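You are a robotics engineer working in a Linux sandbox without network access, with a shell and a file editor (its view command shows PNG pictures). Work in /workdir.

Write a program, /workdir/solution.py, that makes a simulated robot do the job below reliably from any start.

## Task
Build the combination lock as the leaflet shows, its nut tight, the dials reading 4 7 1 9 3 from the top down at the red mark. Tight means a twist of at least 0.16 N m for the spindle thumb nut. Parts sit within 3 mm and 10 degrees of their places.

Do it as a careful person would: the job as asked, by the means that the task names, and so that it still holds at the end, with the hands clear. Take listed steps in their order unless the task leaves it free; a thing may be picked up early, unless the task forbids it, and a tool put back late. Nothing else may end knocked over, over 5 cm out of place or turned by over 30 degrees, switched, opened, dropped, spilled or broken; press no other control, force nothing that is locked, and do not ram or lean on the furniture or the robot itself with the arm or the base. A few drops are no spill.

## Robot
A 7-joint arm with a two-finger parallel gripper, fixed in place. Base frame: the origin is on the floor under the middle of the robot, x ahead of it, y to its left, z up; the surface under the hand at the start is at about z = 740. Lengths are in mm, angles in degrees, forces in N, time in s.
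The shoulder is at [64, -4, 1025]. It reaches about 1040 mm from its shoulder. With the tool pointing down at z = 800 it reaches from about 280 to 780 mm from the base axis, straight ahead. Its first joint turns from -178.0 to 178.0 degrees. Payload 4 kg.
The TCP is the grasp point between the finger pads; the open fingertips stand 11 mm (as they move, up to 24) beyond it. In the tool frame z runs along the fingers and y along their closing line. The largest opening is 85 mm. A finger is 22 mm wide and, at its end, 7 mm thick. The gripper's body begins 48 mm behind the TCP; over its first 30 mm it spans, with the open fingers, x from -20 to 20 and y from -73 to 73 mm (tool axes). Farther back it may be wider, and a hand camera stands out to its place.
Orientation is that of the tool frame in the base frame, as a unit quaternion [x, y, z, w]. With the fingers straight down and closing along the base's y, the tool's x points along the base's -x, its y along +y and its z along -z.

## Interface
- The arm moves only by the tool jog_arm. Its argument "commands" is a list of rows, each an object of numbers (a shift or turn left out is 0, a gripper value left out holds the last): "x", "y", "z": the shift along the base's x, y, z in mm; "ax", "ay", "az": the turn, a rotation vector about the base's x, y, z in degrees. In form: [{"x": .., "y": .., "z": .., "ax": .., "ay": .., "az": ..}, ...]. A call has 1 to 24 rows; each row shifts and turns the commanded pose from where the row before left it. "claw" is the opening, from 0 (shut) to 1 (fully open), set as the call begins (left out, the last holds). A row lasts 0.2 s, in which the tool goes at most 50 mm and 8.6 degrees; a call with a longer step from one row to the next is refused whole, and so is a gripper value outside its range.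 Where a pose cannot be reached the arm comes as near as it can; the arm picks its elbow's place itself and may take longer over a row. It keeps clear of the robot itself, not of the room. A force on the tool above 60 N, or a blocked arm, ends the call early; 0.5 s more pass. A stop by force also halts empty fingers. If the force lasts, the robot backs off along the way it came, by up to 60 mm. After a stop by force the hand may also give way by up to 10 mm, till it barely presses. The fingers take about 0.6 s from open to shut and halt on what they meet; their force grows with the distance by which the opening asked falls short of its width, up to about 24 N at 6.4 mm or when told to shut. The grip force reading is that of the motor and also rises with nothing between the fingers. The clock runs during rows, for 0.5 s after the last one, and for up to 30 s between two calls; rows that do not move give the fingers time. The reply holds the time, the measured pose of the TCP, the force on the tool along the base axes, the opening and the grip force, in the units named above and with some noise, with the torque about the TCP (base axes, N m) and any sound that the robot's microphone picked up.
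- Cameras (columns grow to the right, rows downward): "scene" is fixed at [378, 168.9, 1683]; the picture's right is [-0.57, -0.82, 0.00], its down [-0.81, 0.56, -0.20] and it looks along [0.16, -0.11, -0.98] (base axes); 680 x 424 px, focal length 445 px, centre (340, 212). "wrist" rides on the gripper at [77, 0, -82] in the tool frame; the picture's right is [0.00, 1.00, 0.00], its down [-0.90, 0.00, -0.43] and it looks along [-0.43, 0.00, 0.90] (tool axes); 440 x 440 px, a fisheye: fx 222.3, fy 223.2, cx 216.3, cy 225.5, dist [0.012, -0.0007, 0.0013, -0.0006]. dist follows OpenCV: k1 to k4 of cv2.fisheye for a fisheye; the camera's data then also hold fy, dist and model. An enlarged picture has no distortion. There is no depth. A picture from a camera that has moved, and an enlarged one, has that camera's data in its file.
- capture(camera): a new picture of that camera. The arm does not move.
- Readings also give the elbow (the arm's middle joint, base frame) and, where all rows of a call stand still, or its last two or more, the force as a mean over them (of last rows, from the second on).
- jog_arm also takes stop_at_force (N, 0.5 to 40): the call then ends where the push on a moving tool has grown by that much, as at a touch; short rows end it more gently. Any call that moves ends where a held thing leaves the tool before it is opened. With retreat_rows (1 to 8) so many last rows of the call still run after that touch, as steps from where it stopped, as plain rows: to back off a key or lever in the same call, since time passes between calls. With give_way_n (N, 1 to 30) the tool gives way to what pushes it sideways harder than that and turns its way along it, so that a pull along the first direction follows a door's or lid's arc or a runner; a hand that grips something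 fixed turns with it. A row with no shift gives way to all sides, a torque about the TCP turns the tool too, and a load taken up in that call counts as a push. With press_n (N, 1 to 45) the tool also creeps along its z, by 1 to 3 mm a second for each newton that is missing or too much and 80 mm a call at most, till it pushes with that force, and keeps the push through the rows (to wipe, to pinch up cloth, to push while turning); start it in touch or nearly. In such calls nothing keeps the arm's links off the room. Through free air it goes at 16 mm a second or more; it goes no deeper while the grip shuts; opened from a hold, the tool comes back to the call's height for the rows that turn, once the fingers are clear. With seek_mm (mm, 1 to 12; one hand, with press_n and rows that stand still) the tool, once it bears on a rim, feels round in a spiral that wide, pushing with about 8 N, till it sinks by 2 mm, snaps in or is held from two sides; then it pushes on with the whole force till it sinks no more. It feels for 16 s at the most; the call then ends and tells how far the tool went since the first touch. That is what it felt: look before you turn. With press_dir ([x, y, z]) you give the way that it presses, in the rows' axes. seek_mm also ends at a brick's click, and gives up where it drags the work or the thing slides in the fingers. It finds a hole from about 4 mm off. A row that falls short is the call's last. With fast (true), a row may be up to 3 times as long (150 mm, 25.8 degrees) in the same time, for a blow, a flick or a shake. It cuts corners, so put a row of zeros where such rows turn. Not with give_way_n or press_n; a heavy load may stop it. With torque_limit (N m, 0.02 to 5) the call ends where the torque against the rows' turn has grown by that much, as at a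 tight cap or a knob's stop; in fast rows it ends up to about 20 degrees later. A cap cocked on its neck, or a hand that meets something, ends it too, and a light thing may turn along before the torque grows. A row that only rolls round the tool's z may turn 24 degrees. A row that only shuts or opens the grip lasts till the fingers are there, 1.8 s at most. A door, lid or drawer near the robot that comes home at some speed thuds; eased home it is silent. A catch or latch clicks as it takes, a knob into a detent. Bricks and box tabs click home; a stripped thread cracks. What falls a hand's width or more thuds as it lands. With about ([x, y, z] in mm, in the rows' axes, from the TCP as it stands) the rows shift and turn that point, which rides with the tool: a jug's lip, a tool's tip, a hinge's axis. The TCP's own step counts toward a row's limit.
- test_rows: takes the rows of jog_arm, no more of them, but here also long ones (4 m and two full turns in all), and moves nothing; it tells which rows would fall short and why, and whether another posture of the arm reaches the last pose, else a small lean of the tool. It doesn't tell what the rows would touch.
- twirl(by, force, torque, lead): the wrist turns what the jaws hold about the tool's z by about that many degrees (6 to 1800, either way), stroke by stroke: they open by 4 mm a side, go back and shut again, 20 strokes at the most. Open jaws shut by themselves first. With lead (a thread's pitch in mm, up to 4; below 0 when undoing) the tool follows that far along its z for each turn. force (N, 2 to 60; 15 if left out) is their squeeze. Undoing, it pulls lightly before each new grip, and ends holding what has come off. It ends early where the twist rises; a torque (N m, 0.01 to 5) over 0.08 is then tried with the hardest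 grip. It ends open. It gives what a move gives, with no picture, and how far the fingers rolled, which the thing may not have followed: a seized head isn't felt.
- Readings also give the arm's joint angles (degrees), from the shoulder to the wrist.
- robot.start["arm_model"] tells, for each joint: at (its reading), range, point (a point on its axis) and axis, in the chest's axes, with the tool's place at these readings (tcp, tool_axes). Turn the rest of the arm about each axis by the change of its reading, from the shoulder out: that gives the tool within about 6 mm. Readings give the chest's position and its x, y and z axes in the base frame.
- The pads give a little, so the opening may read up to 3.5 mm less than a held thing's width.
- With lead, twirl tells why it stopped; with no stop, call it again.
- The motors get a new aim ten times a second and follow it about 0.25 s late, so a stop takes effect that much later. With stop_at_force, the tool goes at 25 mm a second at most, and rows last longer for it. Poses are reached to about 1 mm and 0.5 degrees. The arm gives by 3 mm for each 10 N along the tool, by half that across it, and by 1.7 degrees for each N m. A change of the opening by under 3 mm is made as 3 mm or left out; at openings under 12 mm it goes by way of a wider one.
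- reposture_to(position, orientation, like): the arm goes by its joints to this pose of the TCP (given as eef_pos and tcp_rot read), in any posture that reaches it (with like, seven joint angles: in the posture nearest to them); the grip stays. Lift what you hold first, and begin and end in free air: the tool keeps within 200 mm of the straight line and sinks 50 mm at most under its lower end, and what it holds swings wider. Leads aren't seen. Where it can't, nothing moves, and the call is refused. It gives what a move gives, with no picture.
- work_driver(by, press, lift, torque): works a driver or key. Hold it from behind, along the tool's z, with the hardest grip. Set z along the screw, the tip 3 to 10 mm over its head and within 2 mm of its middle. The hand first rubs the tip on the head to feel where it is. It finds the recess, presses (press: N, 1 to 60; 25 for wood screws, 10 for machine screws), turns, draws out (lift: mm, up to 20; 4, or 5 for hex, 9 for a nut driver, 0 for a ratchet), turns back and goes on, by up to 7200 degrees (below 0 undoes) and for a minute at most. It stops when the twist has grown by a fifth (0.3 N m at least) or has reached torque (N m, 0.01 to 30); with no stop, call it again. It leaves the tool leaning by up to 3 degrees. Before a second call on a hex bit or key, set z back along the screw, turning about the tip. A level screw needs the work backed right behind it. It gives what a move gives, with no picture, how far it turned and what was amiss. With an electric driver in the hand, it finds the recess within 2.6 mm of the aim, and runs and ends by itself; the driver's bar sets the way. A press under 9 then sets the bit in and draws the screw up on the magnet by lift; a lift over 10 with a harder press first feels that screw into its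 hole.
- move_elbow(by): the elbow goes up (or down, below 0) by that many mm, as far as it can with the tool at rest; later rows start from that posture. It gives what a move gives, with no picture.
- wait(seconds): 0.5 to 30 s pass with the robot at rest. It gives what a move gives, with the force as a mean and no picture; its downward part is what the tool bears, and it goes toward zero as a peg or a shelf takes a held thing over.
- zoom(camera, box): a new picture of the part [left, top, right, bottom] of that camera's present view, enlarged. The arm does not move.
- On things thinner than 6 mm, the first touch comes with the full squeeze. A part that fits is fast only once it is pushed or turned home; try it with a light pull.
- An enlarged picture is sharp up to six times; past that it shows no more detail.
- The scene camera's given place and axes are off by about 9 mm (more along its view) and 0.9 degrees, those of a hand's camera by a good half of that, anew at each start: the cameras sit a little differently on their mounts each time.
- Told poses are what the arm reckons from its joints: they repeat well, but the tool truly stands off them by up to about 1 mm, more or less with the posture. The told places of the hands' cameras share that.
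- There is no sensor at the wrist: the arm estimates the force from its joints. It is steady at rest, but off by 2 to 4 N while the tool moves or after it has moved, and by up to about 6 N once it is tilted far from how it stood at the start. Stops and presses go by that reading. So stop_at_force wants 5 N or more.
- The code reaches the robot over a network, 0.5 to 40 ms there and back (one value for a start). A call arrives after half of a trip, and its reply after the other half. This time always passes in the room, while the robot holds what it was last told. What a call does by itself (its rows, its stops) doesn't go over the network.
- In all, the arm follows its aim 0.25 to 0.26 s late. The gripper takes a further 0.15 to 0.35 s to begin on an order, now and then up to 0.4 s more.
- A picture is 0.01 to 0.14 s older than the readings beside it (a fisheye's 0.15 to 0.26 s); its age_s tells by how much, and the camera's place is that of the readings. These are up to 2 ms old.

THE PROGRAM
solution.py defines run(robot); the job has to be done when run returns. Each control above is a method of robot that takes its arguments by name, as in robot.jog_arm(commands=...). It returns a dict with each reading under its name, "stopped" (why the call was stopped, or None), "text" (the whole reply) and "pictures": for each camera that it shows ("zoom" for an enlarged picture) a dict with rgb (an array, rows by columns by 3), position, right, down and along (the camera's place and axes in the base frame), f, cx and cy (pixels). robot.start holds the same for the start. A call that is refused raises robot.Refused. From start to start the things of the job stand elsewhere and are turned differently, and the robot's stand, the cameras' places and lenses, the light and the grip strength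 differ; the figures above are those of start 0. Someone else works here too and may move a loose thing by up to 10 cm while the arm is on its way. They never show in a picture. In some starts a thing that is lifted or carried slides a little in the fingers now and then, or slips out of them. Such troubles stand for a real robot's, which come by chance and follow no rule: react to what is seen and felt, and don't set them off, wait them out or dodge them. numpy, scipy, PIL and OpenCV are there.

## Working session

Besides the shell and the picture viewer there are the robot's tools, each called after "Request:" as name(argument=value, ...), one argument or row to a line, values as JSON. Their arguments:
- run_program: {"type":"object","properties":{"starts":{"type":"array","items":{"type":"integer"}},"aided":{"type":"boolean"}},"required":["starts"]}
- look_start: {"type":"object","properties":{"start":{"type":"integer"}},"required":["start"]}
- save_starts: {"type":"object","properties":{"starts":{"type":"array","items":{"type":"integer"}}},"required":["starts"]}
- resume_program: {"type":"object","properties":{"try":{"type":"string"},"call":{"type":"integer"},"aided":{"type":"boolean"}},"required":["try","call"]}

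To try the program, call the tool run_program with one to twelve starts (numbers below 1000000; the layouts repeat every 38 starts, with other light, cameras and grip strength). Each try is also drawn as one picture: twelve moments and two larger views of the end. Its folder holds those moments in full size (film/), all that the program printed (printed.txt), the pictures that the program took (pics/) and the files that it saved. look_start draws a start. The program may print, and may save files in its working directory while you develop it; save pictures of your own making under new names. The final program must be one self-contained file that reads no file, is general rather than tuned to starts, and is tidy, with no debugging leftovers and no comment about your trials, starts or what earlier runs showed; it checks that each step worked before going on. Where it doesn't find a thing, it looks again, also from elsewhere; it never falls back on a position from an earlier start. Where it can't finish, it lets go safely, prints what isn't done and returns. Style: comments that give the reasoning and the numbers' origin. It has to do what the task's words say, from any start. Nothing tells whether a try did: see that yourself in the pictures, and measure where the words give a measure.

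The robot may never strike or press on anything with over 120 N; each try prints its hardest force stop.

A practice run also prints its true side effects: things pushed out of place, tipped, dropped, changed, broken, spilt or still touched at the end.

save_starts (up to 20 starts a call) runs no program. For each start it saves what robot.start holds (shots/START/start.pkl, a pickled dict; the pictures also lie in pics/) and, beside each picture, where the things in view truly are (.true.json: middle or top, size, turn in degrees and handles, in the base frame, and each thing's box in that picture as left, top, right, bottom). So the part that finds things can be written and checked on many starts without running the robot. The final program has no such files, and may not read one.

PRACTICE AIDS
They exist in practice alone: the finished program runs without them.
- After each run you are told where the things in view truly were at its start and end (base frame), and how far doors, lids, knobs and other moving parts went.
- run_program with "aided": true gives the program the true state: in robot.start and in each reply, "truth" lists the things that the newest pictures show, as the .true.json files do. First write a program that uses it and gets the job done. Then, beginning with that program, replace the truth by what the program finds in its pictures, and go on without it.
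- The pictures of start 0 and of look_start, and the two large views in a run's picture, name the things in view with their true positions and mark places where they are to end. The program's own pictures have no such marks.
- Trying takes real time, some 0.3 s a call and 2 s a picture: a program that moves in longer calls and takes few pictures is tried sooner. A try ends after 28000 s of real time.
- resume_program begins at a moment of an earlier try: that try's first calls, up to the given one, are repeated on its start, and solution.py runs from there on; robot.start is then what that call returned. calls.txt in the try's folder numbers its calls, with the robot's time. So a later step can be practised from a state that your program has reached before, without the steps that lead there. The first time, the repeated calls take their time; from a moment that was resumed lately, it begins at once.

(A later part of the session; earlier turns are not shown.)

```bash
cd /workdir && cat devrun.py; cat e14.py; cat only.py; cat brief.sh; ls runs | tail -12
```

```text
# ---- instrumentation
import traceback
DATA=[]; STACK=[]; OUT=[]
def rel(A,B):
    R=inv(A)@B; return np.r_[R[:3,3],swing(UP,R[:3,2])[:2],heading(R[:3,0])]
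def dlog(*a): OUT.append(' '.join(str(x) for x in a))
def traced(cls,name,show=None):
    f=getattr(cls,name)
    def g(self,*a,**k):
        STACK.append(name); t0=time.process_time()
        try:
            r=f(self,*a,**k)
            if show: dlog('  '*len(STACK)+name,show(self,r,*a),f'[{time.process_time()-t0:.1f}s]')
            return r
        except Exception as e:
            if show: dlog('  '*len(STACK)+name,'RAISED',repr(e),'| stopped:',JOB[0].arm.reading['stopped'],'w',JOB[0].arm.width,'at',JOB[0].arm.tool[:3,3],'t',JOB[0].arm.reading['clock'],JOB[0].arm.reading['joint angles'])
            raise
        finally: STACK.pop()
    setattr(cls,name,g)
JOB=[]
def fr(F): return f'{F[:3,3].round(1)} tilt {tilt_of(F):.1f} yaw {heading(F[:3,0]):.1f}'
def hd(H): return 'None' if H is None else f'{H[:3,3].round(1)} pitch {np.degrees(np.arctan2(-H[0,2],-H[2,2])):.1f} roll {np.degrees(np.arcsin(H[1,2])):.1f} side {heading(H[0,:2]):.0f}'
_look=Arm.look
def look(self,P,half):
    v=_look(self,P,half); v.index=len(DATA)
    DATA.append(dict(tag=STACK[-1] if STACK else '',jpg=cv2.imencode('.png',v.rgb)[1],tool=self.tool,mount=self.mount,f=v.focal,c=v.centre,P=P,half=half,t=self.reading['clock'],calls=[],width=self.width)); return v
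Arm.look=look
_mp=measure_part
def measure_part(views,kind,guesses,*a):
    r=_mp(views,kind,guesses,*a)
    DATA[views[-1].index]['calls'].append(dict(views=[v.index for v in views],kind=kind.name,guesses=guesses if len(guesses)<40 else guesses[0][:3,3],args=a,frame=r.frame,fit=r.fit,read=r.read))
    if STACK[-1]!='identify' or r.fit>.45: dlog('  '*len(STACK)+f'  see#{[v.index for v in views]}',kind.name,fr(r.frame),f'fit {r.fit:.2f}',r.read,'' if STACK[-1]=='identify' else rel(guesses[0],r.frame).round(1))
    return r
_init=Job.__init__
def init(self,robot): JOB.append(self); _init(self,robot)
Job.__init__=init
_follow=Arm.follow
def follow(self,poses,**k):
    r=_follow(self,poses,**k)
    if not r: dlog('  '*len(STACK)+'  short',self.tool[:3,3].round(1),'to',poses[-1][:3,3].round(1),self.reading['contact_force'],(self.reading['stopped'] or '')[:70],self.reading['joint angles'])
    return r
Arm.follow=follow
traced(Scout,'calibrate',lambda s,r,g:f'{r} {fr(s.room.spindle)}')
traced(Scout,'find_spindle'); traced(Scout,'find_leaflet',lambda s,r:s.room.leaflet)
traced(Scout,'survey',lambda s,r,*a:f'{len(s.room.parts)} parts')
traced(Scout,'identify',lambda s,r,p,m:f'{p.round()} -> {len(s.room.parts)}')
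traced(Scout,'go_home',lambda s,r,t:s.arm.reading['joint angles'])
traced(Arm,'seek',lambda s,r:f'{s.tool[:3,3]} {s.reading["stopped"]}')
traced(Job,'topple',lambda s,r,p,a,b:f'{fr(p.frame)} {fr(a)}')
_pick=Job.pick
def pick(self,part,hold):
    dlog('choose',self.steps[0].name,fr(part.frame),'hold',hd(hold),'goes',self.goes_left); return _pick(self,part,hold)
Job.pick=pick
traced(Job,'pick',lambda s,r,p,h:f'{r} w {s.arm.width} t {s.arm.reading["clock"]} q {s.arm.reading["joint angles"]}')
traced(Job,'put_on',lambda s,r,st:f'{hd(s.hold)}')
traced(Job,'set_down',lambda s,r,k:'')
traced(Job,'inspect',lambda s,r,st:r and rel(s.planner.place(st),r.frame).round(1))
traced(Job,'twirl',lambda s,r,a,t:f'{a:.0f} {t} {r} rolled {s.arm.reading.get("fingers rolled")} {s.arm.reading["stopped"]} {s.arm.tool[:3,3]}')
traced(Job,'tighten',lambda s,r,*a:r); traced(Job,'check',lambda s,r:r); traced(Job,'back_off',lambda s,r:s.arm.reading['clock'])
_run=run
def run(robot):
    try: _run(robot)
    except Exception: print(traceback.format_exc())
    finally:
        room=JOB[0].scout.room
        DATA.append(dict(tag='end',spindle=room and room.spindle,leaflet=room and room.leaflet))
        pickle.dump(DATA,open('data.pkl','wb')); open('log.txt','w').write('\n'.join(OUT)+'\n')
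# upset parts first, then build as usual
LIE=[False]
_mp2=measure_part
def measure_part(views,kind,guesses,*a):
    lie=LIE[0] and kind is not CORE
    r=_mp2(views,kind,[g@FLIP for g in guesses] if lie else guesses,*a)
    return r._replace(frame=r.frame@FLIP) if lie else r
_build=Job.build
def build(job):
    job.get_bearings(); room=job.room; need=[s.kind for s in job.steps]; steps=job.steps
    arm=job.arm; job.scout.go_home(15); home=arm.tool
    wrist = apply(arm.tool, (0, 0, -arm.hand))
    straight = pose(wrist, swing(arm.tool[:3, 2], wrist - arm.reading["elbow"])) @ shift(*-wrist) @ arm.tool
    q=np.array(arm.reading['joint angles'])
    for g,l in ((straight,q*(1,1,1,1,1,0,1)),(straight,np.r_[q[:4],165,-2,-165]),(home,np.r_[q[:2],45,q[3],168,-81,-168])):
        print(arm.repose(g,l),arm.reading['joint angles'])
    job.scout.go_home(15); print('untwisted',arm.reading['joint angles'],arm.reading['clock'])
    job.scout.survey(job.lost_near,need)
    for kind in (DIAL,COLLAR,NUT,CORE):
        part=min([p for p in room.parts if p.kind is kind],key=lambda p:room.off_axis(p.middle))
        try:
          if kind is CORE:
            part.frame=part.frame@FLIP; hold=job.planner.moving_hold(part); part.frame=part.frame@FLIP
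            if hold is not None and job.pick(part,hold@FLIP):
                job.hold=hold; job.set_down(kind); job.scout.survey(job.lost_near,need)
            continue
          LIE[0]=True; part.frame=part.frame@FLIP
          for n in range(7):
            dlog('upsetting',kind.name,fr(part.frame),'t',job.arm.reading['clock'])
            if room.lies_flat(kind,part.frame) and tilt_of(part.frame)<10: break
            stroke=job.planner.toppling(part)
            if stroke: job.topple(part,*stroke)
            else:
                hold=job.planner.moving_hold(part); dlog('   hold',hd(hold))
                if hold is None: break
                if not job.pick(part,hold): continue
                job.set_down(kind)
            job.scout.survey(job.lost_near,need)
            part=min([p for p in room.parts if p.kind is kind],key=lambda p:norm(p.middle-job.lost_near))
          part.frame=part.frame@FLIP; part.failures=0
        except Trouble as e:
            print('   trouble',e); job.back_off(); job.forget(part.middle,50)
        LIE[0]=False
    dlog('UPSET DONE')
    job.get_bearings=lambda:True
    _build(job)
Job.build=build
import sys,pickle
# prints code that limits the experiment's build() to the given starts
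P=[[round(float(x),1) for x in pickle.load(open(f'shots/{n}/start.pkl','rb'))['pictures']['scene']['position']] for n in sys.argv[1:]]
print(f'''
_exp=Job.build
Job.build=lambda job: (_exp if any(norm(np.array(job.robot.start["pictures"]["scene"]["position"])-p)<.3 for p in {P}) else _build)(job)
''')
#!/bin/sh
# condensed log
for r in "$@"; do echo "=== $r"; python - "$r" <<'PY'
import sys,re
L=open(sys.argv[1]+'/log.txt').read().split('\n')
last=None
for i,l in enumerate(L):
    s=l.strip()
    if s.startswith('see#'):
        m=re.search(r'fit (\d\.\d+) (True|False)( \[.*\])?',s)
        fit=float(m[1]) if m else 0
        if m and m[3]:
            v=[float(x) for x in m[3].strip(' []').split()]
            if fit<0.6 or m[2]=='False' or max(map(abs,v[:3]))>2 or max(map(abs,v[3:]))>3: print(l[:170])
        elif ',' in s.split(']')[0]: print(l[:170])
        continue
    if s.startswith(('identify','put_on [','pick True','go_home','back_off')) and 'RAISED' not in s: continue
    if s.startswith('choose') and 'goes 2' in s: print(re.sub(r' tilt 0.0 yaw \S+| roll \S+| goes 2.*|hold \[.*?\]','',l)); continue
    if s.startswith('inspect ['):
        v=[float(x) for x in s.split('[')[1].split(']')[0].split()]
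        if max(map(abs,v[:3]))<1.7 and max(map(abs,v[3:]))<3: continue
    if s.startswith('seek') and 'sank and bears' in s: print('    seek ok'); continue
    print(l[:230])
PY
done
021_start7
021_start8
022_start0
022_start11
022_start13
022_start2
022_start20
022_start21
022_start22
022_start23
022_start7
022_start9
```

```bash
cd /workdir && d=$(ls -d runs/022_start2[0-3]* | head -1); echo $d; tail -32 $d/log.txt | cut -c1-260; awk 'length>120{print FILENAME":"FNR": "length}' src/[a-d]*.py | wc -l
```

```text
runs/022_start20
    see#[59] dial [660.2 170.2 840.9] tilt 0.6 yaw 36.4 fit 0.69 True [ 0.1 -0.3 -0.2 -0.2 -0.6  0. ]
  inspect [ 0.1 -0.3 -0.2 -0.2 -0.6  0. ] [0.1s]
  survey 2 parts [0.0s]
choose end collar [477.9 237.2 746.3] tilt 0.0 yaw 30.1 hold [ 2.6  0.  19.9] pitch 10.0 roll -0.0 side 0 goes 2
    see#[60] collar [477.6 237.2 746.3] tilt 0.4 yaw 29.9 fit 0.89 True [-0.3  0.2 -0.   0.1  0.4 -0.2]
  pick True w 34.0 t 562.1 q [14.4, 50.4, -26.9, 85.2, 23.0, 60.3, -17.8] [0.1s]
    see#[61] collar [663.  170.1 898.2] tilt 0.3 yaw -178.6 fit 0.86 True [-0.9  0.  -0.9  0.   0.1  1.1]
  put_on [ 1.9 -0.  21. ] pitch 10.0 roll -0.0 side -1 [0.2s]
    see#[62] collar [659.9 170.7 853.3] tilt 0.2 yaw 178.3 fit 0.71 True [-0.  -0.2 -0.   0.1 -0.2 -2.2]
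  inspect [-0.  -0.2 -0.   0.1 -0.2 -2.2] [0.1s]
  survey 1 parts [0.0s]
choose thumb nut [423.9 126.1 745.8] tilt 0.0 yaw -0.0 hold [ 0.   0.  19.4] pitch -0.0 roll -0.0 side 36 goes 2
    see#[63] nut [424.6 126.5 747.3] tilt 0.4 yaw 0.0 fit 0.76 True [0.6 0.4 1.4 0.2 0.3 0. ]
  pick True w 28.1 t 603.8 q [36.0, 34.9, 24.0, 117.8, -26.1, 32.6, 42.4] [0.1s]
    see#[64] nut [659.5 169.2 898.6] tilt 0.5 yaw -179.8 fit 0.90 True [-0.1 -0.1  0.7 -0.   0.2 -0. ]
    twirl 360 0.25 False rolled 360.0 None [660.7 170.9 893.2] [0.0s]
  put_on [-0.2  0.  18.7] pitch 0.0 roll -0.0 side 36 [0.2s]
    see#[65] nut [660.6 171.  873.8] tilt 0.6 yaw -179.6 fit 0.78 True [-0.7 -0.6  6.  -0.5 -0.3  0. ]
  inspect [-0.7 -0.6 -1.8 -0.5 -0.3  0. ] [0.1s]
    twirl 900 0.25 False rolled 900.0 None [659.5 170.6 891.4] [0.1s]
  tighten False [0.2s]
    see#[66] nut [659.3 170.7 871.5] tilt 0.6 yaw -179.6 fit 0.80 True [ 0.6 -0.3  3.7 -0.  -0.6  0. ]
  inspect [ 0.6 -0.3 -4.1 -0.  -0.6  0. ] [0.4s]
    twirl 900 0.25 True rolled 863.0 the twist at the wrist rose to the torque asked for [660.1 170.5 890.1] [0.1s]
  tighten False [0.2s]
    see#[67] nut [659.7 169.9 868.1] tilt 0.5 yaw -179.6 fit 0.82 True [ 0.2  0.5  0.3 -0.4  0.3 -0. ]
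  inspect [ 0.2  0.5 -7.5 -0.4  0.3 -0. ] [0.1s]
    twirl 450 0.25 True rolled 1.0 the twist at the wrist rose to the torque asked for [659.2 170.5 887.8] [0.0s]
    twirl 90 0.25 True rolled 22.0 the twist at the wrist rose to the torque asked for [658.9 170.7 887.8] [0.0s]
  tighten True [0.1s]
  check [] [0.2s]
  back_off 900.2 [0.0s]
33
```

```bash
cd /workdir && cp -r src src_022 && awk 'length>120{print FILENAME":"FNR": "$0}' src/[a-d]*.py; ls runs/022_start20; grep -n twirl runs/022_start20/calls.txt | head; python -m pyflakes --version; python -m pycodestyle --version
```

```text
src/b_vision.py:285:     red, green, blue = np.moveaxis(view.colours(apply(frame, np.dstack([r * np.cos(a), r * np.sin(a), z + 0 * a]))), 2, 0)
src/b_vision.py:373:     kernel = cv2.GaussianBlur(cv2.circle(np.zeros((2 * half + 1,) * 2, np.float32), (half, half), radius, 1, width), (0, 0), 2)
src/c_arm.py:66:         elbow = 180 - np.degrees(np.arccos((self.upper ** 2 + self.fore ** 2 - far ** 2) / (2 * self.upper * self.fore)))
src/c_arm.py:75:         return joints is not None and all(low + spare < joint < high - spare for joint, (low, high) in zip(joints[3:], EASY))
src/c_arm.py:78:         """A cost for a pose within reach: a wound-up wrist, and above all a nearly straight one, which may turn over."""
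src/c_arm.py:89:         """By how many degrees the wrist would, on this way, come too near an end (175) or needlessly near being straight."""
src/c_arm.py:99:             short, long = (way + [self.drawn_in(tool) for tool in self.path(start, goal, long_way=choice)] for choice in (False, True))
src/c_arm.py:119:             rows = [dict(zip(("x", "y", "z", "ax", "ay", "az"), np.r_[b[:3, 3] - a[:3, 3], turn_between(a, b)].tolist()))
src/c_arm.py:126:             if reading["stopped"] or norm(self.tool[:3, 3] - self.aim[:3, 3]) > 6 or norm(turn_between(self.tool, self.aim)) > 3:
src/c_arm.py:136:         return self.aim[2, 3] >= height or self.move(self.drawn_in(shift(z=height - self.aim[2, 3]) @ self.aim), step=15)
src/c_arm.py:189:         self.repose(straight, self.joints(straight) * (1, 1, 1, 1, 0, 1, 0) + (0, 0, 0, 0, 0, 0, wrap(self.joints(straight)[[4, 6]].sum())))
src/c_arm.py:231: HAND = np.vstack([box_points((-22, 22), (-75, 75), (-PALM, -90), 12), box_points((-64, -35), (-24, 24), (-81, -134), 12),
src/c_arm.py:305:         return abs(frame[2, 2]) > np.cos(np.radians(5)) and np.abs(frame[2, 3] - kind.height / 2 - self.floors).min() < 3
src/c_arm.py:327:         gaps = [above_table, (self.leaflet - on_board[:, 0]) * 0.89 + above_table * 0.45, TABLE_HALF - 20 - np.abs(on_board[:, 1]),
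src/c_arm.py:329:                 box_distance(on_spindle, (-BLOCK_HALF[0] - 1, -BLOCK_HALF[1] - 1, UNDER_Z), (*np.add(BLOCK_HALF, 1), BLOCK_Z)),
src/c_arm.py:335:                      post_distance(on_spindle, loop, SHACKLE_R + 5, SEAT_Z + (self.stack if self.stack > 5 * LEVEL else 0))]
src/c_arm.py:336:         gaps += [post_distance(points, part.middle, part.kind.span + 1, part.middle[2] + half_height(part.kind, part.frame) + 1)
src/d_job.py:39:         return self.arm.drawn_in(tool_pose((*point[:2], z), heading(point - self.arm.shoulder)) @ shift(x=-self.arm.mount[0, 3]))
src/d_job.py:77:         for yaw, lean, toward in ((0, 0, 0), (-90, 0, 0), (-90, 18, 180), (90, 20, -90), (90, 20, 110), (145, 0, 0), (145, 22, 180)):
src/d_job.py:78:             tool = arm.drawn_in(tool_pose(guess[:3, 3] - 40 * UP, outward + yaw, leaning(lean, outward + toward)) @ shift(z=-95))
src/d_job.py:119:         grid = [(min(x, last[0]), np.clip(y, -last[1], last[1]), 0) for x, y in grid if x < last[0] + 150 and abs(y) < last[1] + 150]
src/d_job.py:160:             if 18 < slant < 55 and arm.reaches(tool) and not room.hidden(point, eye) and room.clearance(apply(tool, points)) > 10:
src/d_job.py:173:                 best = max((measure_part(views[-1:], kind, [pose((*point[:2], z + kind.height / 2)) for z in floors], 26)
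src/d_job.py:192:             if all(abs(offset - other) > 40 for other in chosen) and arm.reaches(tool, 8) and room.clearance(apply(tool, points)) > 10:
src/d_job.py:269:         return self.room.spindle @ pose((0, 0, (step.seat if height is None else height) + step.kind.height / 2), (0, 0, step.turn))
src/d_job.py:296:         costs = [(awkwardness(kind, side, pitch) + abs(pitch) / 2, side, pitch) for side, pitch in product(range(0, 360, 9), pitches)
src/d_job.py:319:         return self.best(part, self.holds(part.kind, (0, 10, -10, 20), 10), lambda hold: self.fits_spindle(step, hold, 2))
src/d_job.py:324:         options = [(cost + abs(self.arm.joints(lifted @ inv(hold))[6]) / 10, hold) for cost, hold in self.holds(part.kind, (0, 10), 10)
src/d_job.py:325:                    if self.arm.reaches(lifted @ inv(hold)) and self.arm.reaches(part.frame @ inv(hold)) and self.fits_spindle(step, hold)]
src/d_job.py:347:         """The stroke (first and last pose) of the shut fingers that tips a part off its rim, if it can be, right side up."""
src/d_job.py:354:             landing = part.middle + push * (kind.radius + kind.height / 2) + arc(kind.radius, 4 - kind.radius, 12)[:, :3]
src/d_job.py:357:             first = tool_pose(tip, heading(push) + yaw + corner, leaning(lean, heading(self.arm.shoulder - tip))) @ shift(z=-fingertips(0))
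src/d_job.py:370:                  and all(norm(spot - other.middle) > other.kind.span + kind.span + 25 for other in room.parts if other is not part)]
calls.txt
data.pkl
film
film.png
log.txt
pics
printed.txt
solution.py
317:317 650.4 s twirl
327:327 731.1 s twirl
343:343 838.4 s twirl
353:353 867.2 s twirl
354:354 880.4 s twirl
python3.13: No module named pyflakes
python3.13: No module named pycodestyle
```

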